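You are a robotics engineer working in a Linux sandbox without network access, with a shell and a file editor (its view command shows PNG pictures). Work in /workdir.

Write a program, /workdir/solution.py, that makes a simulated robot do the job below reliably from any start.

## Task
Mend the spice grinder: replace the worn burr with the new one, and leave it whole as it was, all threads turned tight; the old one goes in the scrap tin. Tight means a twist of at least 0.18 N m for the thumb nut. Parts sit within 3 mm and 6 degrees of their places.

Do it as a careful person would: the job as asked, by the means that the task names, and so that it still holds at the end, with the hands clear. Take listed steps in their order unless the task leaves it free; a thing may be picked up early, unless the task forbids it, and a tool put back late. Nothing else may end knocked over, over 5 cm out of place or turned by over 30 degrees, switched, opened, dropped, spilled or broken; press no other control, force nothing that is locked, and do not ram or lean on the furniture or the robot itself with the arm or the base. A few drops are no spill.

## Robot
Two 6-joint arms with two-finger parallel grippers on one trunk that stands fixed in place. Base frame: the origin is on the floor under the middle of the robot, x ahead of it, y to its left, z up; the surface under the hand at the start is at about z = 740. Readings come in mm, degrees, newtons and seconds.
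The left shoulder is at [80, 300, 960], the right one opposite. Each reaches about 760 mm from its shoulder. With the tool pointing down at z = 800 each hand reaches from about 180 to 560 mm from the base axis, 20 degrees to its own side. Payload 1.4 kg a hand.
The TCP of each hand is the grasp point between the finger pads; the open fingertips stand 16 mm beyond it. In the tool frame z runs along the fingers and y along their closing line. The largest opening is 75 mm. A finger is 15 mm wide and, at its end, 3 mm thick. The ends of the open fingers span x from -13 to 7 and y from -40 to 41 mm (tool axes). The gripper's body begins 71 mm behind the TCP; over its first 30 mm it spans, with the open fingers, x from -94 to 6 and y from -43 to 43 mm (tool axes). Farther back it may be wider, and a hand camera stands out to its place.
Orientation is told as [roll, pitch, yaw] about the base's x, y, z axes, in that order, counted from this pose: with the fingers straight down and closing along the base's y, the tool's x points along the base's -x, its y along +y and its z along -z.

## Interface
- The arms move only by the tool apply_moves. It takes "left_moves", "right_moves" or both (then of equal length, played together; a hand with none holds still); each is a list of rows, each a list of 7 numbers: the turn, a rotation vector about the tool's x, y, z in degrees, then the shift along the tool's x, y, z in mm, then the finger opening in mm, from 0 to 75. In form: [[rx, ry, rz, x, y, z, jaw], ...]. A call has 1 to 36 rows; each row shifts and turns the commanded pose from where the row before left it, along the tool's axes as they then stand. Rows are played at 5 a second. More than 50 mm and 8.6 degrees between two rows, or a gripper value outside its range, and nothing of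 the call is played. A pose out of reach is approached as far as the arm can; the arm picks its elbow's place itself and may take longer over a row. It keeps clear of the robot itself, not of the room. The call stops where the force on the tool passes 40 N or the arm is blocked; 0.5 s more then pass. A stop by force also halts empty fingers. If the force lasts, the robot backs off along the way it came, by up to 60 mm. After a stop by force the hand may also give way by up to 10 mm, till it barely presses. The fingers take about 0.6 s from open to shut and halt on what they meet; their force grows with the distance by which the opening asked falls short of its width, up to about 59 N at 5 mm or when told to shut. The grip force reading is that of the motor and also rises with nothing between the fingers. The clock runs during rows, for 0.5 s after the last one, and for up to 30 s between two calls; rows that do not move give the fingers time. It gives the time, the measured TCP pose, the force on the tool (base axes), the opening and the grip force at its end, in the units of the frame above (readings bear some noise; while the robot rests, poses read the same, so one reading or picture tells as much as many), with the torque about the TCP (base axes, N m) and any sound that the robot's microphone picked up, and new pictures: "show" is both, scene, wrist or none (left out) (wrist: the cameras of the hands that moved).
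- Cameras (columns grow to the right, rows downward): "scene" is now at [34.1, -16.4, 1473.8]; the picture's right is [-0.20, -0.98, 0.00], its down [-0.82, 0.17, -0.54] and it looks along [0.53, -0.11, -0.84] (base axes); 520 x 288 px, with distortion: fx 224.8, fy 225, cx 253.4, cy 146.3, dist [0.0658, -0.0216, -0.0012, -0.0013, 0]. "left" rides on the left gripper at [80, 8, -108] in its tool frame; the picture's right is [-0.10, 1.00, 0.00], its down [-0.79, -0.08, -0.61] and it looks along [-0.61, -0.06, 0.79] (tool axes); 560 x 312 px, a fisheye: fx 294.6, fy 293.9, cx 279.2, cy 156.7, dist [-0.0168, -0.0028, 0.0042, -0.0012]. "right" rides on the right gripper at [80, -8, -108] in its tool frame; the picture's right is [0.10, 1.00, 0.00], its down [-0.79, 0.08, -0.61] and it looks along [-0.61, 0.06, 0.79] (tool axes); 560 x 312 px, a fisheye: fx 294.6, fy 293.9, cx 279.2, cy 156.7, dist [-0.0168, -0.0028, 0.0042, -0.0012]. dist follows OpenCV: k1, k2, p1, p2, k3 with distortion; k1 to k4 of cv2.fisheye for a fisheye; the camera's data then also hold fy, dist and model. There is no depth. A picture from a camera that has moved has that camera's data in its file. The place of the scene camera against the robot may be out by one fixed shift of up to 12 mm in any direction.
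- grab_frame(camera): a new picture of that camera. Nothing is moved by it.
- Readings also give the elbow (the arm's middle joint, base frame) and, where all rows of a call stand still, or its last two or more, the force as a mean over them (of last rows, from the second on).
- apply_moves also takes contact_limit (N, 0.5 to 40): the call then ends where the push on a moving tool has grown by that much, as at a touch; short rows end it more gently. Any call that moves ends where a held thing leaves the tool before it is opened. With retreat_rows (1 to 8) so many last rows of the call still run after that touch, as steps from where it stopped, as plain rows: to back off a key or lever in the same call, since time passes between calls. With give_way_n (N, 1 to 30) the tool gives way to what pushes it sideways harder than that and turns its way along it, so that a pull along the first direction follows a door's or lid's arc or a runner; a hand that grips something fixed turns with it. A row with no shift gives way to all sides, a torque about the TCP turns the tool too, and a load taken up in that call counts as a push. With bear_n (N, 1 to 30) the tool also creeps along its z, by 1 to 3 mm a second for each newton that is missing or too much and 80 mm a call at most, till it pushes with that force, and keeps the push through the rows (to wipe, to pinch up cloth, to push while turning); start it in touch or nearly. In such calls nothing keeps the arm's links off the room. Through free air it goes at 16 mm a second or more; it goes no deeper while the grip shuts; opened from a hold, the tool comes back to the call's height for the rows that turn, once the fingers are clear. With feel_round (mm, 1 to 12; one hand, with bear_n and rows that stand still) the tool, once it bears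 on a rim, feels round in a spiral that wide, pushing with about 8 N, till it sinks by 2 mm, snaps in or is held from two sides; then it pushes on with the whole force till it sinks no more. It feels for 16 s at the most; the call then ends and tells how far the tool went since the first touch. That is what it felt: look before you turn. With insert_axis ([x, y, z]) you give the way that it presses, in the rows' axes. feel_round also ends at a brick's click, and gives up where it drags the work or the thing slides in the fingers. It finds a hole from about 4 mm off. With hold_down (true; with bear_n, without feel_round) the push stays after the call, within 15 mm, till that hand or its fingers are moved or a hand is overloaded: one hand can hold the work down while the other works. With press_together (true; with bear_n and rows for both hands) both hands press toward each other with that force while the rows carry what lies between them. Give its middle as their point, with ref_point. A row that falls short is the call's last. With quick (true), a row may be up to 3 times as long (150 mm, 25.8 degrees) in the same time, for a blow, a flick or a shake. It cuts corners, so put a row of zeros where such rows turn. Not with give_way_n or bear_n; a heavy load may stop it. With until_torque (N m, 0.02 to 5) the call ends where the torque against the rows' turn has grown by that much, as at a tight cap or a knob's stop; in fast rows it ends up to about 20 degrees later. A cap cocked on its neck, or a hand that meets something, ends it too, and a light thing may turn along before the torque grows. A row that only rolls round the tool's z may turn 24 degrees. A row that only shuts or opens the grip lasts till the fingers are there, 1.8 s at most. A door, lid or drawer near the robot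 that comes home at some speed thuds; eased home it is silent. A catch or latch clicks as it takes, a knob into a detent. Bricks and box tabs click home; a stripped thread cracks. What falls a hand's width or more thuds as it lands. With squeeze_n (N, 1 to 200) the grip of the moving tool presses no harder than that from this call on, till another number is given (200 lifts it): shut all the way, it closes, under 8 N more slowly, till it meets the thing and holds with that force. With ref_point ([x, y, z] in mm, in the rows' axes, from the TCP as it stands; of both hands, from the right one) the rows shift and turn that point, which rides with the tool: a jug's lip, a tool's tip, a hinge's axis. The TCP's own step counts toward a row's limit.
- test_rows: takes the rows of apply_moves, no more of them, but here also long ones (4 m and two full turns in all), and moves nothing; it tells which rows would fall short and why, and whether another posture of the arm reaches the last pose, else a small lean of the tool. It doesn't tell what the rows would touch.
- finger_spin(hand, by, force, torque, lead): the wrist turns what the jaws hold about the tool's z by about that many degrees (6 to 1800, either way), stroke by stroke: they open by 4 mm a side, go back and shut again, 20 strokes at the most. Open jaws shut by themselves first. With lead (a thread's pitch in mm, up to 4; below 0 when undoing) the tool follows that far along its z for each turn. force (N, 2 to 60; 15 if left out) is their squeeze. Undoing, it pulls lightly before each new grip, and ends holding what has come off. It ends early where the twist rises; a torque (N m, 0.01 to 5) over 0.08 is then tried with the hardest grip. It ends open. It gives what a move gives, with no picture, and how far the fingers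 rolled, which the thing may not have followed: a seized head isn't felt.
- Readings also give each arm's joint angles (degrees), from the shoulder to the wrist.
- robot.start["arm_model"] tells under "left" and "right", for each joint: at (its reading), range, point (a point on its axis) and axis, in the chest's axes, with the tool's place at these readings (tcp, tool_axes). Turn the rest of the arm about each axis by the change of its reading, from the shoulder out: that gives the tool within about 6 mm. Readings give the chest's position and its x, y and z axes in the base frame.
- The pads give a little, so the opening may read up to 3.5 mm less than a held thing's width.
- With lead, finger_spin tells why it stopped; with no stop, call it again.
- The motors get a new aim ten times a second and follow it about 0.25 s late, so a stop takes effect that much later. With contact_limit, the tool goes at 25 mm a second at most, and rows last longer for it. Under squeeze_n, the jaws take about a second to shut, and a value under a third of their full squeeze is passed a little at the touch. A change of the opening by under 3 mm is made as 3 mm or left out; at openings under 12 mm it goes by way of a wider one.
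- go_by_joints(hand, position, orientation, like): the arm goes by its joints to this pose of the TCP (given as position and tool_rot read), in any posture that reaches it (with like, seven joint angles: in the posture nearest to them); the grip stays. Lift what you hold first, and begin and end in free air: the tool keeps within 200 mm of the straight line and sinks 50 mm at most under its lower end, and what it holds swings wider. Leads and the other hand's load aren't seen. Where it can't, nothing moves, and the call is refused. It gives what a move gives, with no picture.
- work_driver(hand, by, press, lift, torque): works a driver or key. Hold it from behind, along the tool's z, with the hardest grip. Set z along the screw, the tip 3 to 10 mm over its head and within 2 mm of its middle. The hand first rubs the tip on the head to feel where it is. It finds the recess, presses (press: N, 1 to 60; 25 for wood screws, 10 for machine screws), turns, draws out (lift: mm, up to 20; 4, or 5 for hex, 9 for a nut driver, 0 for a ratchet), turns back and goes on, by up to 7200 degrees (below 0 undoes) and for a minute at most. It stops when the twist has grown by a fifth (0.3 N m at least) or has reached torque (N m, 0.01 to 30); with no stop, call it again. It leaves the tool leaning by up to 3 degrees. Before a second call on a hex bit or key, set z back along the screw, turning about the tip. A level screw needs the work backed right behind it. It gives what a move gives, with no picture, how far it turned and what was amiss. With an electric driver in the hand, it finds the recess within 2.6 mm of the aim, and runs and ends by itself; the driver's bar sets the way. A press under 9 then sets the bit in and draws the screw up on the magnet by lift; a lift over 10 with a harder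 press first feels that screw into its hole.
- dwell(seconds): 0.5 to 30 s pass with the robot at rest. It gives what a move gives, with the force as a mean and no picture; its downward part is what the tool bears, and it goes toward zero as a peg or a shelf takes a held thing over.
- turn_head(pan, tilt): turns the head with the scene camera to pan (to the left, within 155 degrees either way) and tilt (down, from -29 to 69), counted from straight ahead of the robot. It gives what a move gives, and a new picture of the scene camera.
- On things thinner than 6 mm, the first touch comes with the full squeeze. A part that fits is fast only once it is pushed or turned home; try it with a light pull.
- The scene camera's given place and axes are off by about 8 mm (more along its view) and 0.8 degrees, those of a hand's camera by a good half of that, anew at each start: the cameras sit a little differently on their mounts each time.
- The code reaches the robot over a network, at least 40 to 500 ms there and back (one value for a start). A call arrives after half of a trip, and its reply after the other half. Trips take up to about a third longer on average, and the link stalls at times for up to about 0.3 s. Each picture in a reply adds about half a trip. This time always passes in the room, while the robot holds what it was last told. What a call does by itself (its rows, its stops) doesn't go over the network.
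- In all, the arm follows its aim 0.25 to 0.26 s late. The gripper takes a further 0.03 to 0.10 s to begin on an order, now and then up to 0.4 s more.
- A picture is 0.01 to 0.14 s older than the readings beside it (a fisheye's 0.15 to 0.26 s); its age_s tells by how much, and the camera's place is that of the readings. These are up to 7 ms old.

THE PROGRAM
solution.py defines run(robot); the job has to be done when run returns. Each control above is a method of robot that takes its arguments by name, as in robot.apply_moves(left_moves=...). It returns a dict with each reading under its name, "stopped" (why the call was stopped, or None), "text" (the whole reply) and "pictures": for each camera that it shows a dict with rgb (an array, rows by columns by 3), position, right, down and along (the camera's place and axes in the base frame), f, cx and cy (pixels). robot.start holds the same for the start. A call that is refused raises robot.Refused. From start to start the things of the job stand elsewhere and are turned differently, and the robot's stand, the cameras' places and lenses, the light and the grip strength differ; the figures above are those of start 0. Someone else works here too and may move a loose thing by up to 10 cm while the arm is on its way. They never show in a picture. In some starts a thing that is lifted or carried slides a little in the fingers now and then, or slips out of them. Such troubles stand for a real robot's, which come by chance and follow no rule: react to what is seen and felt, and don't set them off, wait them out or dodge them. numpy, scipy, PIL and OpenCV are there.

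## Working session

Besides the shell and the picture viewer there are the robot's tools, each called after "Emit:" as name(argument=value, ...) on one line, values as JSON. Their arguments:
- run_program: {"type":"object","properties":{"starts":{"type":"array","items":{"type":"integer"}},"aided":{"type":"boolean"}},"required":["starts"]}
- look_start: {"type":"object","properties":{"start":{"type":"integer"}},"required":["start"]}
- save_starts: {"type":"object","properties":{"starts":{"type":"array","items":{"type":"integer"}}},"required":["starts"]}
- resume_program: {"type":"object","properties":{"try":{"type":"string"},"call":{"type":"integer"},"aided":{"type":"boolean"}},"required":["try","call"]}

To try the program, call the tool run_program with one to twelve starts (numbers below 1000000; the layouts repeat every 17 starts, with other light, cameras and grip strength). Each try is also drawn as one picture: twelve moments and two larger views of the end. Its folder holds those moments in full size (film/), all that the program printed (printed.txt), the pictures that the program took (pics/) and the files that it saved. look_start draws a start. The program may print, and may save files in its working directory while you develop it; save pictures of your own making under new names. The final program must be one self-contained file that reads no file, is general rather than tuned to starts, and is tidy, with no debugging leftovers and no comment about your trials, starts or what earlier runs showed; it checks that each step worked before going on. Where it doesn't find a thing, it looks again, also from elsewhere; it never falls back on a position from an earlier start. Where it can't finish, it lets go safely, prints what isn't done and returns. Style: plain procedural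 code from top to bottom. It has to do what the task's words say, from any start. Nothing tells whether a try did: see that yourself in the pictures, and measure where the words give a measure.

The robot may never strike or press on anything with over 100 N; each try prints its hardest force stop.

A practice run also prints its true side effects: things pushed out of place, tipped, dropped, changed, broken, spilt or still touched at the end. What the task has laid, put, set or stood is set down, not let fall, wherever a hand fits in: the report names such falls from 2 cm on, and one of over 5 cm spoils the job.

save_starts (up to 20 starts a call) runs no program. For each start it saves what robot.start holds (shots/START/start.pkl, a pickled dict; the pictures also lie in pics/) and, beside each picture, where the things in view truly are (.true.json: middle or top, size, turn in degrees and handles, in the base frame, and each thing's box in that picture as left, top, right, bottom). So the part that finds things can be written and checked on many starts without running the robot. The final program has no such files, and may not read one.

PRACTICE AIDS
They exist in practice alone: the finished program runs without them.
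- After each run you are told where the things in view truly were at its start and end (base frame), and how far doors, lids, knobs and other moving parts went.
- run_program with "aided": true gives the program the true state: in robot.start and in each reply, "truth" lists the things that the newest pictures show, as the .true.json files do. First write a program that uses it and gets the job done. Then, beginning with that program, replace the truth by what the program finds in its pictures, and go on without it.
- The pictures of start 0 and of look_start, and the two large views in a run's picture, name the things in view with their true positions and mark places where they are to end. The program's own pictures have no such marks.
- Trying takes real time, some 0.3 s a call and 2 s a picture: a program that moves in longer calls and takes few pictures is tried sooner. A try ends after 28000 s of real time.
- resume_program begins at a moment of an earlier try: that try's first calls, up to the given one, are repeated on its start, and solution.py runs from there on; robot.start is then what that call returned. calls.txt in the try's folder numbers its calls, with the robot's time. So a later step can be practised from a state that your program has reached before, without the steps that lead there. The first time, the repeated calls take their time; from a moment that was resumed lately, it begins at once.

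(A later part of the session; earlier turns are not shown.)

```bash
cd /workdir/dev; cat hand.py
```

```text
from see import *

SQUEEZE = 35
LEAST_PITCH, MOST_PITCH = -40, 46
# How far the fingers lean against a part's axis on the shaft, so that the shaft's tip stays clear of the palm.
LEAN = {"nut": 30, "crank": 30, "hopper": 30, "ring": 45, "worn burr": 45, "new burr": 45}
# Where a part can be gripped, the best first: a point in its own frame, and its width there.
BURR_HOLDS = [((0, 0, 11.5), 32), ((0, 0, 14.3), 32), ((0, 0, 7), 32)]
HOLDS = {"nut": [((0, 0, 10.6), 25), ((0, 0, 13), 25), ((0, 0, 8), 25)],
         "crank": [((0, 0, 14.4), 21.6), ((0, 0, 16), 21.6), ((68.5, 0, 27), 22.5)],
         "hopper": [((0, 0, 62), 19), ((0, 0, 14), 53.7)],
         "ring": [((0, 0, 18), 45)], "worn burr": BURR_HOLDS, "new burr": BURR_HOLDS}


def pad_at(p, pitch, yaw):
    """The tool's pose that has the middle of its pads at a point."""
    return tool_at(p, pitch, yaw) @ frame(-PAD)


def lean_of(grip):
    return np.degrees(np.arctan2(-grip[0, 2], -grip[2, 2]))


def holds(arm):
    return abs(arm.width - arm.span) < 3.5


def close_on(arm, name, place, width, squeeze=SQUEEZE):
    grip = inv(tool_pose(arm)) @ place
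    arm.jaw, arm.span, arm.empty_bias = 0, width, arm.bias.copy()
    play(arm, [], 1, squeeze_n=squeeze)
    if not holds(arm):
        raise Trouble("the fingers missed the %s" % name, name)
    if abs(grip[1, 3]) < 6:
        grip[1, 3] = 0
    arm.held, arm.grip = name, grip


def let_go(arm, spare=14):
    arm.jaw, arm.held, arm.bias = min(75, arm.span + spare), None, arm.empty_bias
    play(arm, [], 2)


def check_held(arm):
    """Makes sure that the part is still in the fingers, and sees how it lies there."""
    if not holds(arm):
        raise Trouble("the %s has left the fingers" % arm.held)
    view = look(arm)
    see_grip(arm, view)
    return view


def forget(bench, name):
    """Marks a thing as one that has to be looked for."""
    for thing in ["board", name] if name == "new burr" else [name]:
        bench.places.pop(thing, None)
        bench.fitted = [part for part in bench.fitted if part != thing]
        bench.lost = [other for other in bench.lost if other != thing] + [thing]


def lift_height(bench, place):
    """How far a part has to go straight up to be clear of what it stands on or in."""
    x, y, z = place[:3, 3] - bench.grinder[:3, 3]
    return max(35, SHAFT_TOP + 12 - z) if np.hypot(x, y) < 15 else 35


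def back_off(arm, bench):
    """Gets the hand up into free air after a mishap, with the part if it still holds one that is loose."""
    play(arm, [], 3)
    if arm.held and not holds(arm):
        forget(bench, arm.held)
    if arm.jaw == 0 and (arm.held is None or arm.held in bench.lost + bench.fitted):
        let_go(arm, 22)
    lift = lift_height(bench, tool_pose(arm) @ arm.grip) if arm.held else 35
    follow(arm, way_out(arm, tool_pose(arm), min(tool_pose(arm)[2, 3] + lift, 1010), 800)[1:], free=False)


def hand_fits(arm, tool, opening, others, heights):
    """Whether the hand can take this pose and those heights above it. The fingers may come nearer to things than the rest."""
    points, poses = hand_skin(opening), [raised(tool, z) for z in heights]
    fingers, body = points[points[:, 2] > -45], points[points[:, 2] <= -45]
    return (all(reachable(arm, T, 4) for T in poses)
            and all(room(fingers, T, others) > 0.5 and room(body, T, others) > 5 for T in poses))


def choose_grip(arm, bench, name, place):
    """The handiest way to grip a part that lies so: its pose in the tool's frame, its width and the opening to come with."""
    toward, lift, others = bearing(arm, place[:3, 3]), lift_height(bench, place), things(bench, [name])
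    yaws = heading(place[:3, 0]) + np.array([90, -90]) if name == "crank" else toward + np.arange(-110, 111, 5)
    changes = np.array([0, 5, 10, -4] + ([] if lift > 35 else [-10, 20, -20, 35, -35, 50, -50, 70, -70]))
    spares, options = (12,) if name in bench.fitted and "burr" in name else (22, 12), []
    for yaw in yaws:
        ahead, skew, up = turn("z", -yaw) @ place[:3, 2]
        tilt = np.degrees(np.arctan2(ahead, up))
        cost = 0.15 * abs(wrapped(yaw - toward)) + 100 * abs(skew)
        if name == "crank":
            cost += 30 * (wrapped(heading(place[:3, 0]) - yaw) * crank_side(arm, bench) < 0)
        elif abs(skew) > 0.14:
            continue
        for pitch in np.unique(np.clip(wrapped(LEAN[name] - tilt) + changes, LEAST_PITCH, MOST_PITCH)):
            options += [(cost + abs(wrapped(pitch + tilt - LEAN[name])) + 4 * rank + 3 * (spare < 22), pitch, yaw, rank, spare)
                        for rank in range(len(HOLDS[name])) for spare in spares]
    for cost, pitch, yaw, rank, spare in sorted(options):
        point, width = HOLDS[name][rank]
        tool, opening = pad_at(apply(place, point), pitch, yaw), min(75, round(width + spare))
        if (hand_fits(arm, tool, opening, others, (0, 14, 28, lift))
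                and all(clearance(apply(raised(tool, z), hand_skin(opening)), [(SHAPE[name], place)]) > -3 for z in (0, 14))):
            log("  choose", name, "cost %.0f pitch %.0f side %.0f" % (cost, pitch, wrapped(yaw - toward)), rank, spare, "lean %.0f" % lean_of(inv(tool) @ place))
            return inv(tool) @ place, width, opening
    raise Trouble("the %s lies out of reach" % name, name)


def crank_side(arm, bench):
    """1 where the crank belongs to the left as the arm faces the grinder, -1 where to the right."""
    return np.sign(wrapped(yaw_of(bench.grinder) - bearing(arm, bench.grinder[:3, 3])))


def pose_of(bench, name):
    if name in bench.fitted:
        return seat_pose(bench.grinder, name)
    return upright(bench.places[name]) if tilt_of(bench.places[name]) < 7 else bench.places[name]


def see_place(arm, bench, name, least):
    if name in bench.fitted:
        return seat_pose(see_grinder(arm, bench, look(arm)), name)
    see_part(bench, name, look(arm), least)
    return pose_of(bench, name)


def take(arm, bench, name):
    """Grips a part, wherever it is, and lifts it clear."""
    place = pose_of(bench, name)
    grip, width, arm.jaw = choose_grip(arm, bench, name, place)
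    travel(arm, bench, raised(place @ inv(grip), 28))
    for height, least in ((8, 0.5 if name == "crank" else 0.36), (0, 0.3)):
        place = see_place(arm, bench, name, least)
        move(arm, raised(place @ inv(grip), height))
    settle(arm, place @ inv(grip), 0.8)
    close_on(arm, name, place if name in bench.fitted else see_place(arm, bench, name, 0.25), width)
    dbg.state(arm, "gripped")
    bench.places.pop(name, None)
    bench.fitted = [part for part in bench.fitted if part != name]
    lift = lift_height(bench, place)
    for height in [*np.linspace(0, lift, int(lift / 36) + 2)[1:], lift]:
        move(arm, raised(place @ inv(grip), height), 6, rest=2)
        log("  lift", gap(tool_pose(arm), raised(place @ inv(grip), height)))
        if gap(tool_pose(arm) @ arm.grip, place)[2] < height - 20:
            move(arm, place @ inv(grip), 6, free=False)
            raise Trouble("the %s does not come up" % name, name)
    check_held(arm)


def in_the_way(arm, bench, points):
    """Whether something with these points would stand where the hand needs room at the tin or the new burr."""
    for name in {"tin", "new burr"} & set(bench.places):
        p = bench.places[name][:3, 3]
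        ahead, aside, _ = ((points - p) @ turn("z", bearing(arm, p))).T
        if ((ahead > -220) & (ahead < 70) & (np.abs(aside) < 55)).any():
            return True
    return False


def parking(arm, bench):
    """The tool's pose that puts the held part on a clear place of the table, as upright as the grip allows."""
    lean, stances, spots = lean_of(arm.grip), [], []
    for side in (0, 30, -30, 60, -60, 85, -85, 108, -108):
        for pitch in np.unique(np.clip(lean + np.array([0, -8, 8]), LEAST_PITCH, MOST_PITCH)):
            turned = wrapped(heading((tool_at((0, 0, 0), pitch, side) @ arm.grip)[:3, 0]) - 90 * crank_side(arm, bench))
            stances.append((4 * abs(lean - pitch) + 0.2 * abs(side) + abs(turned) * (arm.held == "crank"), pitch, side))
    rightmost = bearing(arm, bench.places.get("board", bench.grinder)[:3, 3]) - 5
    for angle in np.arange(max(rightmost, -40), 58, 3):
        for radius in range(300, 510, 20):
            p = polar(arm, radius, angle, TABLE)
            away = p - bench.grinder[:3, 3]
            if p[0] > 330 and away[0] < 50 and np.linalg.norm(away) > 125:
                burr = np.linalg.norm(p - bench.places["new burr"][:3, 3]) if "new burr" in bench.places else 200
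                spots.append((4 * (away[1] < 0) + 0.3 * max(170 - burr, 0) - 0.05 * radius, p))
    own, others = apply(arm.grip, part_skin(arm.held)), things(bench)
    points = np.vstack([own, hand_skin(min(75, round(arm.span + 22)))])
    options = sorted((cost + more + 0.6 * (45 - margin), pitch, side, k, margin) for cost, pitch, side in stances
                     for k, (more, _) in enumerate(spots) for margin in (45, 30, 20, 10))
    for cost, pitch, side, k, margin in options:
        tool = tool_at(spots[k][1], pitch, bearing(arm, spots[k][1]) + side)
        tool = raised(tool, TABLE - apply(tool, points)[:, 2].min())
        if (not in_the_way(arm, bench, apply(tool, own)) and all(reachable(arm, raised(tool, z), 7) for z in (0, 40))
                and all(clearance(apply(raised(tool, z), points), others) > margin for z in (0, 60))):
            log("  parking", tool[:3, 3], "cost %.0f pitch %.0f side %.0f margin %d" % (cost, pitch, side, margin))
            return tool
    raise Trouble("there is no room on the table for the %s" % arm.held)


def lowered(arm, tool, level):
    """The pose at the height where the lowest point of the hand and its load is at that level."""
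    return raised(tool, level - apply(tool, hand_points(arm))[:, 2].min())


def release(arm, bench, tool, spare):
    """Lowers the held part to this pose of the tool, lets go and draws the hand up. Gives the part's pose."""
    move(arm, raised(tool, 9))
    settle(arm, raised(tool, 9), 2)
    move(arm, raised(tool, -2), 2.5, free=False)
    dbg.state(arm, "down")
    name, place = arm.held, tool_pose(arm) @ arm.grip
    bench.places[name] = upright(place) if tilt_of(place) < 15 else place
    let_go(arm, spare)
    move(arm, raised(tool, 30), 8)
    return place


def set_down(arm, bench):
    """Puts the held part on the table. One that may topple there is looked for anew."""
    name, tool = arm.held, parking(arm, bench)
    travel(arm, bench, raised(tool, 25))
    check_held(arm)
    if tilt_of(release(arm, bench, lowered(arm, tool, TABLE), 20)) < 15:
        see_part(bench, name, look(arm), 0.36)
    else:
        forget(bench, name)
```

```bash
cd /workdir/dev; cat job.py; cat head.txt; cat dbg.py
```

```text
from hand import *

THREAD_PITCH = 1.0
TIGHT = 0.24


def swing(arm, tool, axis, angle, rise=0.0, **options):
    """Swings the hand from that pose round an upright axis, rising that much on the way. Gives the pose at the end."""
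    poses = [moved(tool, k * np.array([0, 0, rise, 0, 0, angle]), axis) for k in np.linspace(0, 1, int(abs(angle) / 7.5) + 2)[1:]]
    follow(arm, poses, **options)
    return poses[-1]


def nut_pose(place, yaw):
    return pad_at(apply(place, HOLDS["nut"][0][0]), LEAN["nut"], yaw)


def stroke_range(arm, bench):
    """The two directions between which the hand can swing round the nut."""
    seat = seat_pose(bench.grinder, "nut")
    toward = bearing(arm, seat[:3, 3])
    ends = [max(a for a in range(0, 86, 5) if a == 0 or reachable(arm, raised(nut_pose(seat, toward + way * a), 28), 8))
            for way in (-1, 1)]
    return toward - ends[0], toward + ends[1]


def reach_nut(arm, bench, yaw):
    """Brings the open fingers round the nut. Gives its height over its seat."""
    arm.jaw = 47
    travel(arm, bench, raised(nut_pose(seat_pose(bench.grinder, "nut"), yaw), 30))
    seat, off = see_on_shaft(arm, bench, "nut", 3)
    move(arm, raised(nut_pose(seat, yaw), off[2] + 8))
    move(arm, raised(nut_pose(seat, yaw), off[2]))
    return off[2]


def grip_nut(arm, bench, yaw, height, squeeze):
    """Looks at the nut between the open fingers and grips it. Gives its pose and its height over its seat."""
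    seat, off = see_on_shaft(arm, bench, "nut", height)
    place = raised(seat, off[2])
    settle(arm, nut_pose(place, yaw), 1.2)
    close_on(arm, "nut", place, HOLDS["nut"][0][1], squeeze)
    return place, off[2]


def unscrew(arm, bench):
    """Turns the nut up its thread, stroke by stroke, until it comes away in the fingers."""
    first, last = stroke_range(arm, bench)
    height, heights, rise = reach_nut(arm, bench, first), [], THREAD_PITCH * (last - first) / 360
    while len(heights) * rise < 10:
        place, height = grip_nut(arm, bench, first, height, SQUEEZE)
        tool = swing(arm, nut_pose(place, first), place[:3, 3], last - first, rise, rest=1, free=False)
        dbg.state(arm, "undo %d" % len(heights))
        height += rise
        heights.append(height)
        if height > 5.5 or (len(heights) > 3 and height < heights[-4] + rise):
            move(arm, raised(tool, 7), 2, free=False)
            if see_on_shaft(arm, bench, "nut", height + 3.5)[1][2] > height + 3.5:
                bench.fitted.remove("nut")
                move(arm, raised(tool, 22), 4)
                check_held(arm)
                return
            move(arm, tool, 3, rest=1, free=False)
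        let_go(arm)
        swing(arm, tool, place[:3, 3], first - last, rest=4)
    raise Trouble("the nut does not come off")


def get_hold(arm, bench, name):
    """Sees to it that the part is in the fingers."""
    if arm.held is None and name == "nut" and name in bench.fitted:
        unscrew(arm, bench)
    elif arm.held is None:
        take(arm, bench, name)


def park(arm, bench, name):
    if name not in bench.lost:
        get_hold(arm, bench, name)
        set_down(arm, bench)


def tin_pose(arm, bench):
    """The tool's pose that has the held part inside the tin, as low over its floor as the arm reaches."""
    tin, options = bench.places["tin"], []
    own, others = apply(arm.grip, part_skin(arm.held)), things(bench, ["tin"])
    walls = [(SHAPE["tin"][1:], tin)]
    for pitch in range(30, 67, 3):
        for short in (0, 8, 14, 20, 26):
            tool = facing(arm, tin[:3, 3], pitch, 0, 7 + short, 0)
            tool = lowered(arm, tool, TABLE + 4.5)
            if reachable(arm, tool, 3):
                drop, stretch = apply(tool, own)[:, 2].min() - TABLE, max(38 - readings_for(arm, tool)[2], 0)
                options.append((drop + 0.2 * short + 0.2 * abs(pitch - lean_of(arm.grip)) + 0.8 * stretch, pitch, short, tool))
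    for cost, pitch, short, tool in sorted(options, key=lambda option: option[0]):
        poses = [raised(tool, z) for z in (0, 15, 45)]
        if (all(reachable(arm, T, 3) for T in poses) and room(hand_points(arm), poses[2], others) > 8
                and all(clearance(apply(T, np.vstack([own, hand_skin(round(arm.span + 10))])), walls + others) > 3 for T in poses)):
            log("  tin", pitch, short, "drop %.1f" % (apply(tool, own)[:, 2].min() - TABLE - 4), tool[:3, 3], "elbow", readings_for(arm, tool)[2])
            return tool
    raise Trouble("the tin is out of reach", "tin")


def see_tin(arm, bench):
    """Looks at the tin from before it, and gives that view."""
    stances = [(pitch, 0, back, 80) for back in (70, 110, 150, 200) for pitch in (25, 35)]
    views = look_from(arm, bench, [facing(arm, bench.places["tin"][:3, 3], *stance) for stance in stances])
    if not views:
        raise Trouble("the tin is out of sight", "tin")
    bench.places["tin"] = on_table(see_part(bench, "tin", views[0], 0.4))
    return views[0]


def in_tin(bench, name):
    return name in bench.places and (np.abs(apply(inv(bench.places["tin"]), middle(name, bench.places[name]))) < [46, 36, 45]).all()


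def scrap(arm, bench, name):
    """Lays a part on the floor of the tin."""
    if in_tin(bench, name):
        return
    get_hold(arm, bench, name)
    see_tin(arm, bench)
    travel(arm, bench, raised(tin_pose(arm, bench), 45))
    bench.places["tin"] = on_table(see_part(bench, "tin", check_held(arm), 0.3))
    laid = release(arm, bench, tin_pose(arm, bench), 10)
    bench.places[name], fit = recognise(bench, name, [see_tin(arm, bench)], middle(name, laid))
    if fit < 0.25 or not in_tin(bench, name):
        raise Trouble("the %s does not show in the tin" % name, name)


def fitting_pose(arm, bench):
    """The held part's pose in its seat as the hand can bring it there, or None if the grip does not suit."""
    name, seat = arm.held, seat_pose(bench.grinder, arm.held)
    if not -6 < lean_of(arm.grip) - LEAN[name] < 12 or np.linalg.norm(apply(inv(arm.grip), PAD)[:2]) > 9:
        return None
    side = wrapped(yaw_of(seat @ inv(arm.grip)) - bearing(arm, seat[:3, 3]))
    as_it_was = [angle for angle in ((0, 120, 240) if name == "hopper" else (0,)) if name == "crank" or abs(wrapped(side + angle)) < 62]
    for angle in as_it_was + [other - side for other in (0, -25, 25, -50, 50) if name != "crank"]:
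        place = seat @ frame(R=turn("z", angle))
        if all(reachable(arm, raised(place @ inv(arm.grip), z), 3) for z in (0, SHAFT_TOP + 17 - SEAT[name])):
            return place
    return None


def hover(arm, bench, seat):
    """Holds the part just over the tip of the shaft, on its axis. Gives the seat as it shows from there."""
    name = arm.held
    above, tolerance = SHAFT_TOP + 3 - SEAT[name], 0.9 if name in ("crank", "nut") else 1.4
    travel(arm, bench, raised(seat @ inv(arm.grip), above + 14))
    for _ in range(5):
        tip = apply(see_grinder(arm, bench, check_held(arm)), [0, 0, SHAFT_TOP])
        seat = frame(tip - [0, 0, SHAFT_TOP - SEAT[name]], seat[:3, :3])
        miss = gap(tool_pose(arm) @ arm.grip, raised(seat, above))
        log("  hover", miss)
        if np.linalg.norm(miss[:2]) < tolerance and abs(miss[2]) < 2.5:
            break
        settle(arm, raised(seat @ inv(arm.grip), above), 0.7 * tolerance, arm.grip[:3, 3])
    return seat


def sink(arm, bench, seat, height):
    """Lowers the held part on the shaft to that height over its seat. Where it is caught, it is eased and tried a little aside.

    The arm bends at a light touch unseen by its readings, so the short ways of the crank and the nut are judged by sight."""
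    name, straight, shown = arm.held, raised(seat @ inv(arm.grip), height), seat
    by_sight, playing = name in ("crank", "nut"), np.array([1, 1, 0, 0, 0, name == "crank"])
    drift, aside = np.zeros(6), np.zeros(6)
    for k in range(1, 15):
        move(arm, raised(moved(straight, drift + aside, seat[:3, 3]), -3), 3, free=not by_sight)
        if by_sight:
            shown = seat_pose(see_grinder(arm, bench, check_held(arm)), name)
        miss = gap(tool_pose(arm) @ arm.grip, raised(shown, height))
        log("  sink", k, round(height, 1), miss, force(arm))
        if miss[2] < 2.3:
            return
        if by_sight:
            drift += 0.7 * playing * (aside - miss)
        elif k % 4 == 2:
            check_held(arm)
        aside = playing * [*(turn("z", 137.5 * k) @ [0.14 * k + 0.7 * (not by_sight), 0, 0]), 0, 0, 3 * (k % 3 - 1)]
        move(arm, raised(moved(straight, drift + aside, seat[:3, 3]), miss[2] + 2.5), 2, rest=1, free=False)
    raise Trouble("the %s does not go down the shaft" % name)


def put_on(arm, bench, name):
    """Puts a part into its seat on the shaft; the nut onto the end of its thread."""
    for _ in range(5):
        get_hold(arm, bench, name)
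        seat = fitting_pose(arm, bench)
        if seat is not None:
            break
        set_down(arm, bench)
        find_lost(arm, bench)
    else:
        raise Trouble("the %s cannot be gripped the right way up" % name)
    seat = hover(arm, bench, seat)
    below = [(grinder_shape(bench), bench.grinder)]
    fingers = apply(frame(seat_pose(bench.grinder, name)[:3, 3], seat[:3, :3]) @ inv(arm.grip), hand_skin(round(arm.width)))
    end = 5.5 if name == "nut" else next((z for z in range(9) if clearance(fingers + [0, 0, z], below) > 0), 9)
    top = SHAFT_TOP + 3 - SEAT[name]
    for height in np.linspace(top, end, int((top - end) / 17) + 2)[1:]:
        sink(arm, bench, seat, height)
    dbg.state(arm, "down")
    bench.fitted.append(name)
    if name == "nut":
        swing(arm, raised(seat @ inv(arm.grip), end - 2), seat[:3, 3], stroke_range(arm, bench)[0] - yaw_of(tool_pose(arm)), free=False)
    let_go(arm)
    move(arm, raised(tool_pose(arm), 28), 8)
    seat, off = see_on_shaft(arm, bench, name, end * (name == "nut"))
    dbg.state(arm, "fitted")
    if name != "nut" and off[2] > 2.5:
        bench.fitted.remove(name)
        bench.places[name] = moved(seat, off, seat[:3, 3])
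        raise Trouble("the %s is not down in its seat" % name)


def twist(arm, axis):
    """The torque that the hand feels about an upright axis."""
    lever = (tool_pose(arm)[:3, 3] - axis) / 1000
    return arm.reply[arm.hand + "_ft_torque"][2] + np.cross(lever, force(arm))[2]


def screw_on(arm, bench, name):
    """Runs the nut down its thread and turns it tight, in small steps once the twist rises above that of free turning."""
    if name not in bench.fitted:
        put_on(arm, bench, name)
    last, first = stroke_range(arm, bench)
    height, heights, idle, squeeze = reach_nut(arm, bench, first), [], [], 28
    while len(heights) < 5 or height < heights[-5] - 0.5 or (height < 1 and squeeze < 55 and len(heights) < 40):
        place, height = grip_nut(arm, bench, first, height, squeeze)
        heights.append(height)
        tool, left, net, firm = nut_pose(place, first), first - last, 0, 0
        while left > 3:
            step = min(left, 90 if height > 1.2 else 20 if net < 0.07 else 7)
            tool = swing(arm, tool, place[:3, 3], -step, -THREAD_PITCH * step / 360, rest=2, free=False)
            left -= step
            if height > 1.2:
                idle.append(twist(arm, place[:3, 3]))
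            net = twist(arm, place[:3, 3]) - (np.median(idle) if idle else 0.1)
            firm = firm + 1 if net > TIGHT and height < 1.2 else 0
            dbg.state(arm, "screw %d left %d net %.2f" % (len(heights), left, net))
            if firm == 2 or (firm and net > TIGHT + 0.08):
                let_go(arm)
                move(arm, raised(tool, 35), 8)
                return
        squeeze += 8 * (net > 0.12 and left < 4 and height < 0.3)
        let_go(arm)
        swing(arm, tool, place[:3, 3], first - last, rest=4)
    if height > 1:
        unscrew(arm, bench)
    raise Trouble("the nut does not turn tight")


def straighten(arm, bench, name):
    """Turns the crank back by its knob where the nut has dragged it round within its play."""
    knob, width = HOLDS[name][-1]
    seat = seat_pose(bench.grinder, name)
    grip = inv(pad_at(apply(seat, knob), 30, bearing(arm, apply(seat, knob)))) @ seat
    arm.jaw = 50
    travel(arm, bench, raised(seat @ inv(grip), 25))
    seat, off = see_on_shaft(arm, bench, name)
    if abs(off[5]) < 2.5:
        return
    place = seat @ frame(R=turn("z", off[5]))
    move(arm, raised(place @ inv(grip), 6))
    settle(arm, place @ inv(grip), 1.2)
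    close_on(arm, name, place, width, 15)
    for _ in range(6):
        swing(arm, tool_pose(arm), seat[:3, 3], -off[5], free=False)
        seat, off = see_on_shaft(arm, bench, name)
        if abs(off[5]) < 1.2:
            break
    let_go(arm, 22)
    move(arm, raised(tool_pose(arm), 35), 8)
    if abs(see_on_shaft(arm, bench, name)[1][5]) > 4:
        raise Trouble("the crank stays askew")


def rest_pose(arm):
    """A pose high over the table; for the left hand one that is out of the right arm's way."""
    angle = bearing(arm, tool_pose(arm)[:3, 3]) if arm.hand == "right" else 30
    return tool_at(polar(arm, 300, angle, 1010), 15, angle)


def rise(arm, bench, name):
    """Goes straight up from the start, clear of all that may stand on the table, and then to the pose of rest."""
    start = tool_pose(arm)
    poses = [start]
    for z in np.arange(start[2, 3] + 20, 1010, 20):
        leaning = [tool_at([*start[:2, 3], z], pitch, yaw_of(start)) for pitch in range(0, 60, 3)]
        poses += [T for T in leaning if reachable(arm, T, 3)][:1]
    follow(arm, poses[1:] + by_joints(arm, poses[-1], rest_pose(arm)), 4)


def get_ready(arm, bench, name):
    rise(arm, bench, name)
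    find_camera_mount(arm)
    bench.lost = ["grinder", "tin", "board", "new burr"]


def persist(arm, bench, step, name):
    """Does a step. After a mishap it backs off, looks for what has gone astray and tries again."""
    for attempt in range(7):
        try:
            if attempt:
                back_off(arm, bench)
            find_lost(arm, bench)
            step(arm, bench, name)
            return True
        except Trouble as trouble:
            print("%s: %s" % (name, trouble.args[0]))
            log("TROUBLE", arm.reply["t"], trouble.args)
            for thing in trouble.args[1:]:
                forget(bench, thing)
    return False


STEPS = [(get_ready, "camera", "set up the hand's camera"),
         (park, "nut", "unscrew the nut"), (park, "crank", "take off the crank"),
         (park, "hopper", "take off the hopper"), (park, "ring", "take off the ring"),
         (scrap, "worn burr", "put the worn burr in the tin"), (put_on, "new burr", "fit the new burr"),
         (put_on, "ring", "fit the ring"), (put_on, "hopper", "fit the hopper"), (put_on, "crank", "fit the crank"),
         (screw_on, "nut", "turn the nut tight"), (straighten, "crank", "set the crank straight")]


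def withdraw(arm, bench, name):
    """Sets down what is still held, and draws the hand back."""
    if arm.held:
        set_down(arm, bench)
    arm.jaw = 75
    travel(arm, bench, rest_pose(arm))


def run(robot):
    robot = dbg.Counting(robot)
    arm = new_arm(robot, "right")
    bench = SimpleNamespace(grinder=None, fitted=["worn burr", "ring", "hopper", "crank", "nut"], places={}, lost=[])
    persist(new_arm(robot, "left"), bench, rise, "left hand")
    work(arm, bench, list(STEPS))


def work(arm, bench, steps):
    while steps:
        dbg.step("%02d %s" % (len(STEPS) - len(steps), steps[0][1]), arm, bench)
        if not persist(arm, bench, *steps[0][:2]):
            break
        steps.pop(0)
    bench.lost = []
    persist(arm, bench, withdraw, "hand")
    print("Not done: " + "; ".join(step[2] for step in steps) if steps else "The grinder is mended.")
"""Mends the spice grinder with the right hand: takes it apart, swaps the burr and puts it together again.

All places come from the hand's camera, by fitting the known shapes of the things to the edges in its pictures.
Poses are 4 x 4 matrices in the base frame, in mm; angles are in degrees. "arm" holds what is known about the arm
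and its load, "bench" what is known about the things on the table.
"""
import pickle,numpy as np,cv2
np.set_printoptions(precision=2,suppress=True,linewidth=220)
LOG=None
def log(*a):
    global LOG
    if LOG is None: LOG=open('log.txt','w')
    print(*a,file=LOG,flush=True)
def truth(s,name):
    for x in s.get('truth') or []:
        if x['name']==name and 'centre' in x: return x
N=[0,0];CTX={}
def keep(arm,view):
    CTX["held"]=arm.held;CTX["grip"]=arm.grip
    N[0]+=1;pic=view[0];pic['n']=N[0]
    pickle.dump(dict(pic=dict(pic),C=view[1],tool=view[2][0][1],width=arm.width,q=arm.q,t=arm.reply['t'],truth=arm.reply.get('truth'),ctx=dict(CTX)),open('v%03d.pkl'%N[0],'wb'))
    cv2.imwrite('v%03d_right.png'%N[0],pic['rgb'][:,:,::-1])
def draw(view,items,label=''):
    import mdl
    N[1]+=1
    im=mdl.overlay(view[0],[(s,T,view,c) for (s,T),c in zip(items,[(0,255,255),(255,0,255),(0,255,0),(255,255,0)])],label='v%d %s'%(view[0].get('n',0),label))
    cv2.imwrite('o%03d.jpg'%N[1],im)
def tr(s):
    return ' | '.join('%s %s y%d t%d'%(x['name'].split()[-1][:4],[int(v) for v in x['centre']],x['yaw'],x['tilt']) for x in s.get('truth') or [] if 'centre' in x and x['name'].split()[-1] not in('leaflet','tin','board'))
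class Counting:
    def __init__(s,robot,n=0): globals()['AIDED']=robot.start.get('truth') is not None;s._r=robot;s.n=n;s.start=robot.start;s.Refused=robot.Refused
    def __getattr__(s,k):
        f=getattr(s._r,k)
        def g(**kw):
            s.n+=1;return f(**kw)
        return g
def checkpoint(name,arm,*more):
    r=arm.robot;arm.robot=None;rep=arm.reply;arm.reply={k:v for k,v in rep.items() if k!='pictures'}
    pickle.dump((r.n,N,arm,more),open('cp_%s.pkl'%name,'wb'));arm.robot=r;log('CHECKPOINT',name,'call',r.n)
def restore(robot,f):
    n,NN,arm,more=pickle.load(open(f,'rb'));arm.robot=Counting(robot,n);N[:]=NN
    return (arm,*more)

def trace(arm,rows,last,qc):
    r=arm.reply
    with open('trace.pkl','ab') as f: pickle.dump(dict(t=r['t'],rows=rows,last=last,qc=qc,q=arm.q,F=r.get('right_mean force'),F1=r['right_contact_force'],T=r['right_ft_torque'],w=arm.width,gf=r['right_finger_force'],ctx=dict(CTX),text=r['text']),f)
def traces(run):
    out=[];f=open(run+'/trace.pkl','rb')
    while True:
        try: out.append(pickle.load(f))
        except EOFError: return out
def state(arm,tag):
    r=arm.reply;extra=[l for l in r['text'].split('\n') if not l.startswith(('right_','left_','t:','chest','head','right joints'))]
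    s=tr(arm.robot.grab_frame(camera='right'),arm.held) if r.get('truth') is not None or AIDED else ''
    log('%.1f'%r['t'],tag,'w',arm.width,r['right_finger_force'],'F',r.get('right_mean force'),'T',r['right_ft_torque'],extra or '',s)
AIDED=False
def tr(s,only=None):
    return ' | '.join('%s %s y%d t%d'%(x['name'].replace('spice grinder ','').replace('grinding ','').replace('grinder ','').replace('brass ','').replace('thumb ',''),[int(v) for v in x['centre']],x['yaw'],x['tilt']) for x in s.get('truth') or [] if 'centre' in x and x['name'].split()[-1] not in('leaflet','tin','board') and (only is None or only in x['name'] or 'base' in x['name']))
def step(name,arm,bench):
    CTX['step']=name;log('=====',name,'t',arm.reply['t'],'view',N[0],'bias',arm.bias);checkpoint(name.replace(' ','_'),arm,bench)
def scene(robot):
    r=robot.grab_frame(camera='scene');k=CTX['scenes']=CTX.get('scenes',0)+1
    pickle.dump(dict(pic=r['pictures']['scene'],truth=r.get('truth')),open('scene%d.pkl'%k,'wb'));cv2.imwrite('scene%d.png'%k,r['pictures']['scene']['rgb'][:,:,::-1])
def layout():
    import os,json,glob
    s=int(os.getcwd().split('start')[-1].split('_')[0])%17;th={}
    for f in glob.glob('/workdir/shots/%d/pics/*.true.json'%s):
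        for x in json.load(open(f))['things']:
            if 'centre' in x: th.setdefault(x['name'],x)
    return th
def seed(robot,bench):
    global AIDED
    from vis import frame,turn
    AIDED=bool(robot.start.get('truth'));th=layout()
    P=lambda n,z:frame([*th[n]['centre'][:2],z],turn('z',th[n]['yaw']))
    bench.grinder=P('thumb nut',740)
    bench.places.update({'tin':P('scrap tin',740),'board':P('spares board',740),'new burr':P('new burr',th['new burr']['foot_top_z'][0])})
def leaning(arm,bench):
    if layout()['new burr']['tilt']>5: raise SystemExit
def draws(views,shape,T,label=''):
    import mdl
    N[1]+=1
    if views: mdl.tile([mdl.overlay(v[0],[(shape,T,v,(0,255,255))],sc=1.5,label='v%d %s'%(v[0].get('n',0),label)) for v in views],2,'o%03d.jpg'%N[1])
```

```bash
cd /workdir/runs; for s in 35 37 38 39 40 41 42 44 45 46 47 50; do echo "== $s"; grep -E "TROUBLE|STOPPED" 018_start$s/log.txt | cut -c1-160; grep "=====" 018_start$s/log.txt | tail -1 | cut -c1-80; done; ls 018_start37 | grep -v -E '^(v|o)[0-9]' 
```

```text
== 35
===== 11 crank t 1201.3 view 135 bias [ 0.55  0.04 -0.46 -0.2   0.1   1.01]
== 37
STOPPED stopped in row 11 (right hand): the held thing left the tool; the commanded pose is now the measured one joint angles: [-7.4, -5.2, 0.0, 134.4, -0.2, 89
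TROUBLE 507.9 ('the arm was stopped (stopped in row 11 (right hand): the held thing left the tool; the commanded pose is now the measured one)',)
STOPPED stopped in row 9 (right hand): the held thing left the tool; the commanded pose is now the measured one : 0.1 | right_joint angles: [0.1, 52.7, 0.0, 69.
TROUBLE 569.2 ('the arm was stopped (stopped in row 9 (right hand): the held thing left the tool; the commanded pose is now the measured one)',)
TROUBLE 835.2 ('not to be found: ring',)
TROUBLE 1041.1 ('not to be found: ring',)
TROUBLE 1252.4 ('not to be found: ring',)
TROUBLE 1420.9 ('not to be found: ring',)
TROUBLE 1603.5 ('not to be found: ring',)
TROUBLE 1768.6 ('not to be found: ring',)
TROUBLE 1931.1 ('not to be found: ring',)
===== 05 worn burr t 675.4 view 87 bias [-0.18 -0.16 -0.05 -0.16 -0.17  0.08]
== 38
===== 11 crank t 1130.2 view 129 bias [-0.48 -0.81  1.44 -0.87  0.25 -0.2 ]
== 39
TROUBLE 656.0 ('the ring is not where it was', 'ring')
TROUBLE 917.5 ('the nut is not on the shaft', 'nut')
TROUBLE 993.7 ('not to be found: nut',)
TROUBLE 1087.1 ('not to be found: nut',)
TROUBLE 1177.2 ('not to be found: nut',)
TROUBLE 1267.8 ('not to be found: nut',)
TROUBLE 1358.3 ('not to be found: nut',)
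TROUBLE 1445.7 ('not to be found: nut',)
===== 10 nut t 864.2 view 110 bias [-0.32  0.08 -0.32 -0.44  0.09 -0.43]
== 40
TROUBLE 770.3 ('the crank is not where it was', 'crank')
TROUBLE 1202.8 ('the crank stays askew',)
===== 11 crank t 1175.7 view 130 bias [ 0.64 -0.46 -0.37  0.4   0.31  1.04]
== 41
===== 11 crank t 1131.7 view 132 bias [ 0.16  0.18 -0.64  0.45 -0.64  0.1 ]
== 42
===== 11 crank t 1084.0 view 123 bias [ 0.24 -0.54 -0.22  0.62  0.05 -0.02]
== 44
STOPPED stopped in row 29 (right hand): the held thing left the tool; the commanded pose is now the measured one int angles: [45.4, 23.6, 0.0, 120.8, 5.1, 91.7,
TROUBLE 410.4 ('the arm was stopped (stopped in row 29 (right hand): the held thing left the tool; the commanded pose is now the measured one)',)
TROUBLE 850.5 ('the nut is not where it was', 'nut')
===== 11 crank t 1211.5 view 139 bias [-0.   -0.02 -1.43  1.02  0.04 -0.13]
== 45
===== 11 crank t 1112.7 view 125 bias [ 0.14  0.63 -1.65  0.59  0.22  0.15]
== 46
TROUBLE 719.2 ('the ring does not go down the shaft',)
===== 11 crank t 1174.2 view 124 bias [ 0.22 -0.97 -0.21  0.96 -0.2   0.12]
== 47
TROUBLE 773.2 ('the ring does not go down the shaft',)
TROUBLE 776.1 ('there is no clear way for the hand',)
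TROUBLE 800.9 ('the grinder is not where it was', 'grinder')
===== 11 crank t 1301.4 view 146 bias [-0.53 -0.   -0.25  0.11 -0.05 -0.57]
== 50
STOPPED stopped in row 5 (right hand): the held thing left the tool; the commanded pose is now the measured one 0.0 | right_joint angles: [-23.8, 37.7, 0.0, 85.
TROUBLE 748.6 ('the arm was stopped (stopped in row 5 (right hand): the held thing left the tool; the commanded pose is now the measured one)',)
===== 11 crank t 1243.7 view 142 bias [ 0.31 -0.23 -0.53  0.46  0.43  0.58]
calls.txt
cp_00_camera.pkl
cp_01_nut.pkl
cp_02_crank.pkl
cp_03_hopper.pkl
cp_04_ring.pkl
cp_05_worn_burr.pkl
film
film.png
log.txt
pics
printed.txt
solution.py
trace.pkl
```

```bash
cd /workdir/runs; awk '/===== 04/{p=1} p' 018_start37/log.txt | cut -c1-200 | head -150
```

```text
===== 04 ring t 477.4 view 58 bias [ 0.21 -0.45 -0.13  0.15  0.17  0.09]
CHECKPOINT 04_ring call 218
  choose ring cost 0 pitch 45 side 0 0 22 lean 45
  travel 20 942 0 [ 522.08 -191.98  866.49] 6 5 5
  grinder 59 0.72 [ 0.41 -0.08  0.16  0.09  0.08 -0.13]
  grinder 60 0.68 [ 0.02 -0.6   0.29  0.06  0.01 -0.14]
  settle 3 [ 0.55 -0.3  -0.56]
492.7 gripped w 44.7 33.9 F [-0.73, 0.21, 2.2] T [-0.12, 0.12, -0.04]  base [522, -191, 828] y-111 t0 | ring [527, -193, 827] y-111 t0
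  lift [-3.45 -1.29 -8.67 -0.28  0.89 -0.19]
  lift [-4.6  -1.75 -5.15 -0.45  1.38 -0.13]
  lift [ 0.47 -0.55 -0.8  -0.15  0.3  -0.02]
  lift [-1.7   1.26 -1.06  0.18  0.23  0.04]
  lift [-1.04 -2.   -1.99 -0.36  0.28 -0.13]
  grip 61 0.73 [ 0.02  0.13  0.03  0.04  0.3  -0.02] w 44.7
  parking [ 437.64 -342.33  765.96] cost -15 pitch 46 side 0 margin 45
  travel 20 970 0 [ 437.64 -342.33  790.96] 2 6 10
STOPPED stopped in row 11 (right hand): the held thing left the tool; the commanded pose is now the measured one joint angles: [-7.4, -5.2, 0.0, 134.4, -0.2, 89.3, 4.8] | right_elbow: [56.0, -298.9, 1
TROUBLE 507.9 ('the arm was stopped (stopped in row 11 (right hand): the held thing left the tool; the commanded pose is now the measured one)',)
  travel 20 964 0 [ 297.47 -100.74 1010.  ] 1 13 1
  travel 20 1010 0 [ 359.44 -219.77 1010.  ] 1 7 1
  travel 20 1009 0 [ 365.29 -353.83 1010.  ] 1 7 1
  travel 20 1010 0 [ 322.89 -464.27 1010.  ] 1 6 1
    try 0.40 -> share 0.29 all 0.43 [ 688.86 -186.27  768.91] [-0.    0.05 -1.  ]
    try 0.38 -> share 0.26 all 0.41 [642.51 -44.68 764.13] [ 0.87  0.49 -0.  ]
    try 0.37 -> share 0.30 all 0.38 [647.92 -30.61 762.6 ] [ 0.64 -0.77  0.  ]
    try 0.34 -> share 0.25 all 0.44 [ 481.31 -316.34  764.78] [-0.89 -0.46 -0.04]
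    try 0.34 -> share 0.59 all 0.69 [ 443.74 -336.3   762.64] [ 0.89  0.46 -0.01]
    try 0.34 -> share 0.27 all 0.42 [633.22 -41.1  762.03] [ 1.   -0.02  0.  ]
    try 0.34 -> share 0.25 all 0.41 [634.92 -41.65 762.63] [0.98 0.18 0.  ]
    try 0.34 -> share 0.31 all 0.44 [652.92 -50.76 763.74] [ 0.55  0.84 -0.  ]
  recognise ring 0.69 [ 443.74 -336.3   762.64] [ 0.89  0.46 -0.01] 27
  travel 20 832 0 [ 424.52 -298.36  832.46] 1 10 1
  travel 20 831 0 [ 420.19 -356.05  832.46] 1 13 1
  travel 20 832 0 [ 411.86 -326.41  832.46] 1 7 1
    try 0.27 -> share 0.59 all 0.64 [ 447.61 -335.33  761.17] [0.89 0.46 0.01]
    try 0.26 -> share 0.59 all 0.65 [ 447.64 -335.35  761.09] [0.89 0.46 0.01]
    try 0.20 -> share 0.60 all 0.65 [ 447.58 -335.26  761.25] [0.89 0.46 0.01]
    try 0.19 -> share 0.55 all 0.54 [ 473.32 -322.01  761.71] [-0.89 -0.46 -0.03]
    try 0.19 -> share 0.55 all 0.55 [ 473.31 -321.98  761.73] [-0.89 -0.46 -0.03]
    try 0.18 -> share 0.59 all 0.65 [ 447.61 -335.28  761.27] [0.89 0.46 0.01]
    try 0.16 -> share 0.43 all 0.53 [ 452.23 -336.88  757.94] [0.82 0.57 0.1 ]
    try 0.16 -> share 0.25 all 0.39 [ 453.92 -313.07  760.79] [ 0.55 -0.83  0.04]
  recognise ring 0.65 [ 447.61 -335.28  761.27] [0.89 0.46 0.01] 27
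  choose ring cost 44 pitch -9 side 30 0 22 lean 80
  travel 20 820 0 [ 466.14 -325.84  800.12] 1 12 2
  part ring 69 0.46 [-2.16  0.63  0.44 -0.15  0.36 -0.8 ]
  part ring 70 0.54 [ 0.04  0.56 -0.15  0.01  0.07 -0.24]
  settle 5 [3.03 0.4  1.63]
  part ring 71 0.57 [ 0.37 -0.5  -1.61  0.32 -0.5   0.73]
566.5 gripped w 45.5 32.3 F [2.31, -1.4, 11.29] T [0.87, -0.62, -0.06]  base [522, -191, 828] y-111 t0 | ring [459, -330, 763] y-65 t90
STOPPED stopped in row 9 (right hand): the held thing left the tool; the commanded pose is now the measured one : 0.1 | right_joint angles: [0.1, 52.7, 0.0, 69.1, 63.6, 94.4, -17.4] | right_elbow: [29
TROUBLE 569.2 ('the arm was stopped (stopped in row 9 (right hand): the held thing left the tool; the commanded pose is now the measured one)',)
  travel 20 856 0 [ 297.47 -100.74 1010.  ] 1 11 1
  travel 20 1010 0 [ 359.44 -219.77 1010.  ] 1 7 1
  travel 20 1008 0 [ 365.29 -353.83 1010.  ] 1 7 1
  travel 20 1010 0 [ 322.89 -464.27 1010.  ] 1 6 1
    try 0.43 -> share 0.30 all 0.44 [ 690.86 -185.54  768.02] [ 0.    0.01 -1.  ]
    try 0.38 -> share 0.25 all 0.41 [636.8  -42.46 763.87] [0.97 0.25 0.  ]
    try 0.37 -> share 0.23 all 0.39 [640.31 -46.11 764.62] [ 0.84  0.54 -0.01]
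    try 0.36 -> share 0.34 all 0.46 [673.4  -55.44 763.26] [-0.31  0.95 -0.04]
    try 0.36 -> share 0.27 all 0.40 [686.13 -50.44 763.92] [-0.85  0.53  0.01]
    try 0.36 -> share 0.28 all 0.41 [637.64 -38.09 763.69] [ 0.97 -0.24 -0.02]
    try 0.34 -> share 0.23 all 0.42 [ 489.65 -318.53  761.48] [-0.88 -0.47 -0.03]
    try 0.34 -> share 0.26 all 0.42 [635.31 -39.33 762.18] [ 1.   -0.08  0.01]
  recognise ring 0.46 [673.4  -55.44 763.26] [-0.31  0.95 -0.04] -252
    try 0.55 -> share 0.25 all 0.41 [ 688.72 -145.02  760.49] [-0.46  0.89  0.01]
    try 0.50 -> share 0.27 all 0.41 [ 688.93 -146.79  762.62] [-0.39  0.92 -0.05]
    try 0.49 -> share 0.28 all 0.37 [ 700.19 -144.24  762.13] [-0.87  0.5   0.02]
    try 0.47 -> share 0.25 all 0.42 [ 655.18 -103.43  762.03] [ 0.79 -0.62  0.01]
    try 0.45 -> share 0.27 all 0.42 [ 685.35 -146.97  762.6 ] [-0.31  0.95 -0.02]
    try 0.43 -> share 0.33 all 0.47 [ 652.14 -109.49  765.37] [ 0.88 -0.48 -0.01]
    try 0.43 -> share 0.30 all 0.44 [ 690.86 -185.54  768.02] [ 0.    0.01 -1.  ]
    try 0.41 -> share 0.33 all 0.47 [ 653.18 -127.46  763.8 ] [ 0.76  0.65 -0.02]
  recognise ring 0.47 [ 652.14 -109.49  765.37] [ 0.88 -0.48 -0.01] -29
    try 0.43 -> share 0.30 all 0.44 [ 690.86 -185.54  768.02] [ 0.    0.01 -1.  ]
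    try 0.42 -> share 0.31 all 0.47 [642.74 180.21 762.55] [ 0.75 -0.66 -0.02]
    try 0.40 -> share 0.18 all 0.37 [628.35 177.35 765.85] [ 0.89 -0.45  0.01]
    try 0.39 -> share 0.23 all 0.40 [640.13 179.24 767.13] [ 0.7  -0.71 -0.01]
    try 0.39 -> share 0.16 all 0.35 [627.04 176.46 766.41] [ 0.95 -0.3   0.01]
    try 0.36 -> share 0.29 all 0.41 [653.92 150.37 763.42] [ 0.06  1.   -0.  ]
    try 0.35 -> share 0.26 all 0.44 [625.14 163.79 765.46] [1.   0.04 0.01]
    try 0.35 -> share 0.30 all 0.47 [625.14 161.81 764.99] [0.98 0.22 0.01]
  recognise ring 0.47 [642.74 180.21 762.55] [ 0.75 -0.66 -0.02] -42
  travel 20 1010 0 [ 251.51 -460.7  1010.  ] 1 4 1
  travel 20 1010 0 [ 301.48 -364.7  1010.  ] 1 7 1
  travel 20 1010 0 [ 306.2  -256.59 1010.  ] 1 7 1
  travel 20 1010 0 [ 264.79 -156.61 1010.  ] 1 7 1
    try 0.49 -> share 0.09 all 0.24 [ 732.72 -239.23  763.45] [-0.07  1.   -0.03]
    try 0.48 -> share 0.28 all 0.42 [ 729.27 -229.3   763.09] [ 0.27  0.96 -0.02]
    try 0.42 -> share 0.13 all 0.30 [ 735.17 -239.09  762.69] [-0.39  0.92 -0.01]
    try 0.40 -> share 0.36 all 0.44 [ 553.41 -153.91  837.33] [ 0.67  0.74 -0.  ]
    try 0.40 -> share 0.58 all 0.69 [ 450.02 -336.29  760.43] [0.91 0.42 0.03]
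    try 0.39 -> share 0.23 all 0.34 [ 584.32 -149.66  836.81] [-0.97  0.25 -0.05]
    try 0.38 -> share 0.22 all 0.38 [ 665.44 -224.48  762.2 ] [0.4  0.91 0.05]
    try 0.38 -> share 0.36 all 0.32 [ 675.01 -220.69  764.73] [ 0.08  1.   -0.05]
  recognise ring 0.69 [ 450.02 -336.29  760.43] [0.91 0.42 0.03] 25
  travel 20 830 0 [ 431.06 -298.82  830.91] 1 9 1
  travel 20 829 0 [ 426.73 -356.51  830.91] 1 13 1
  travel 20 830 0 [ 418.4  -326.88  830.91] 1 7 1
    try 0.21 -> share 0.55 all 0.61 [ 453.75 -337.25  760.63] [0.91 0.42 0.05]
    try 0.20 -> share 0.58 all 0.63 [ 453.3  -337.59  761.17] [0.92 0.4  0.01]
    try 0.20 -> share 0.58 all 0.64 [ 453.27 -337.51  761.12] [0.92 0.39 0.01]
    try 0.18 -> share 0.58 all 0.64 [ 453.25 -337.51  761.13] [0.92 0.39 0.01]
    try 0.15 -> share 0.38 all 0.48 [ 459.22 -339.93  758.62] [0.81 0.58 0.08]
    try 0.15 -> share 0.25 all 0.40 [ 460.94 -315.02  761.39] [ 0.49 -0.87 -0.  ]
    try 0.15 -> share 0.33 all 0.46 [ 454.47 -330.69  760.4 ] [0.99 0.15 0.01]
    try 0.15 -> share 0.32 all 0.46 [ 454.44 -330.61  760.35] [0.99 0.14 0.01]
  recognise ring 0.64 [ 453.25 -337.51  761.13] [0.92 0.39 0.01] 23
  choose ring cost 42 pitch -9 side 30 0 22 lean 80
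  travel 20 820 0 [ 472.33 -329.33  800.05] 1 12 2
  part ring 83 0.48 [-1.07  2.14  0.61 -0.12  0.28  0.36]
  part ring 84 0.54 [ 0.39  0.17 -0.21  0.02 -0.   -0.01]
  settle 5 [1.75 0.18 1.64]
  part ring 85 0.57 [ 0.87 -0.19 -1.85  0.15 -0.32  0.04]
655.9 gripped w 44.7 31.8 F [0.22, -1.66, 11.37] T [0.89, -0.75, 0.03]  base [522, -191, 828] y-111 t0 | ring [465, -330, 762] y-66 t90
  lift [ 4.01  1.12 -5.22  0.53 -1.03 -0.13]
  lift [ 1.8   0.02 -1.15  0.15 -0.21 -0.  ]
  grip 86 0.56 [ 0.11  0.45 -1.9  -0.06  0.47 -0.16] w 44.7
  parking [ 459.3  -323.69  778.23] cost 129 pitch 46 side 0 margin 45
  travel 20 823 0 [ 459.3  -323.69  803.23] 2 16 2
  grip 87 0.75 [ 1.15 -0.22 -1.12  0.03  1.01 -0.46] w 44.7
  settle 1 [-1.28  0.4  -0.95]
671.9 down w 44.7 31.9 F [-0.47, 0.63, 2.29] T [-0.02, 0.1, 0.03]  base [522, -191, 828] y-111 t0 | ring [462, -326, 765] y-145 t38
===== 05 worn burr t 675.4 view 87 bias [-0.18 -0.16 -0.05 -0.16 -0.17  0.08]
CHECKPOINT 05_worn_burr call 319
  travel 20 853 0 [ 297.47 -100.74 1010.  ] 3 17 1
  travel 20 1010 0 [ 359.44 -219.77 1010.  ] 1 7 1
  travel 20 1007 0 [ 365.29 -353.83 1010.  ] 1 7 1
  travel 20 1008 0 [ 322.89 -464.27 1010.  ] 1 6 1
    try 0.54 -> share 0.26 all 0.40 [ 696.25 -141.12  763.43] [-0.37  0.93 -0.03]
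    try 0.49 -> share 0.26 all 0.39 [ 692.2  -143.26  761.37] [-0.33  0.94  0.01]
    try 0.47 -> share 0.26 all 0.39 [ 699.84 -141.27  759.68] [-0.56  0.83  0.04]
    try 0.45 -> share 0.27 all 0.41 [ 701.5  -129.87  761.95] [-0.85  0.53  0.05]
    try 0.42 -> share 0.28 all 0.41 [ 647.35 -117.5   765.38] [ 0.94 -0.34 -0.02]
    try 0.40 -> share 0.34 all 0.46 [ 688.45 -185.04  769.35] [ 0.01  0.03 -1.  ]
    try 0.39 -> share 0.27 all 0.43 [ 657.3  -100.02  763.41] [ 0.76 -0.65 -0.01]
    try 0.39 -> share 0.30 all 0.41 [ 673.48 -143.91  764.17] [0.17 0.98 0.01]
  recognise ring 0.46 [ 688.45 -185.04  769.35] [ 0.01  0.03 -1.  ] 0
    try 0.54 -> share 0.26 all 0.40 [ 696.25 -141.12  763.43] [-0.37  0.93 -0.03]
    try 0.49 -> share 0.26 all 0.39 [ 692.2  -143.26  761.37] [-0.33  0.94  0.01]
    try 0.47 -> share 0.26 all 0.39 [ 699.84 -141.27  759.68] [-0.56  0.83  0.04]
    try 0.45 -> share 0.27 all 0.41 [ 701.5  -129.87  761.95] [-0.85  0.53  0.05]
    try 0.42 -> share 0.28 all 0.41 [ 647.35 -117.5   765.38] [ 0.94 -0.34 -0.02]
    try 0.39 -> share 0.27 all 0.43 [ 657.3  -100.02  763.41] [ 0.76 -0.65 -0.01]
    try 0.39 -> share 0.30 all 0.41 [ 673.48 -143.91  764.17] [0.17 0.98 0.01]
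    try 0.38 -> share 0.32 all 0.44 [ 680.98 -142.64  764.27] [-0.02  1.   -0.01]
  recognise ring 0.44 [ 680.98 -142.64  764.27] [-0.02  1.   -0.01] -269
    try 0.40 -> share 0.26 all 0.43 [643.05 184.55 763.71] [ 0.68 -0.73 -0.02]
    try 0.38 -> share 0.16 all 0.35 [632.49 184.87 766.21] [ 0.74 -0.67  0.01]
    try 0.37 -> share 0.30 all 0.44 [645.95 160.78 764.18] [ 0.87  0.49 -0.01]
```

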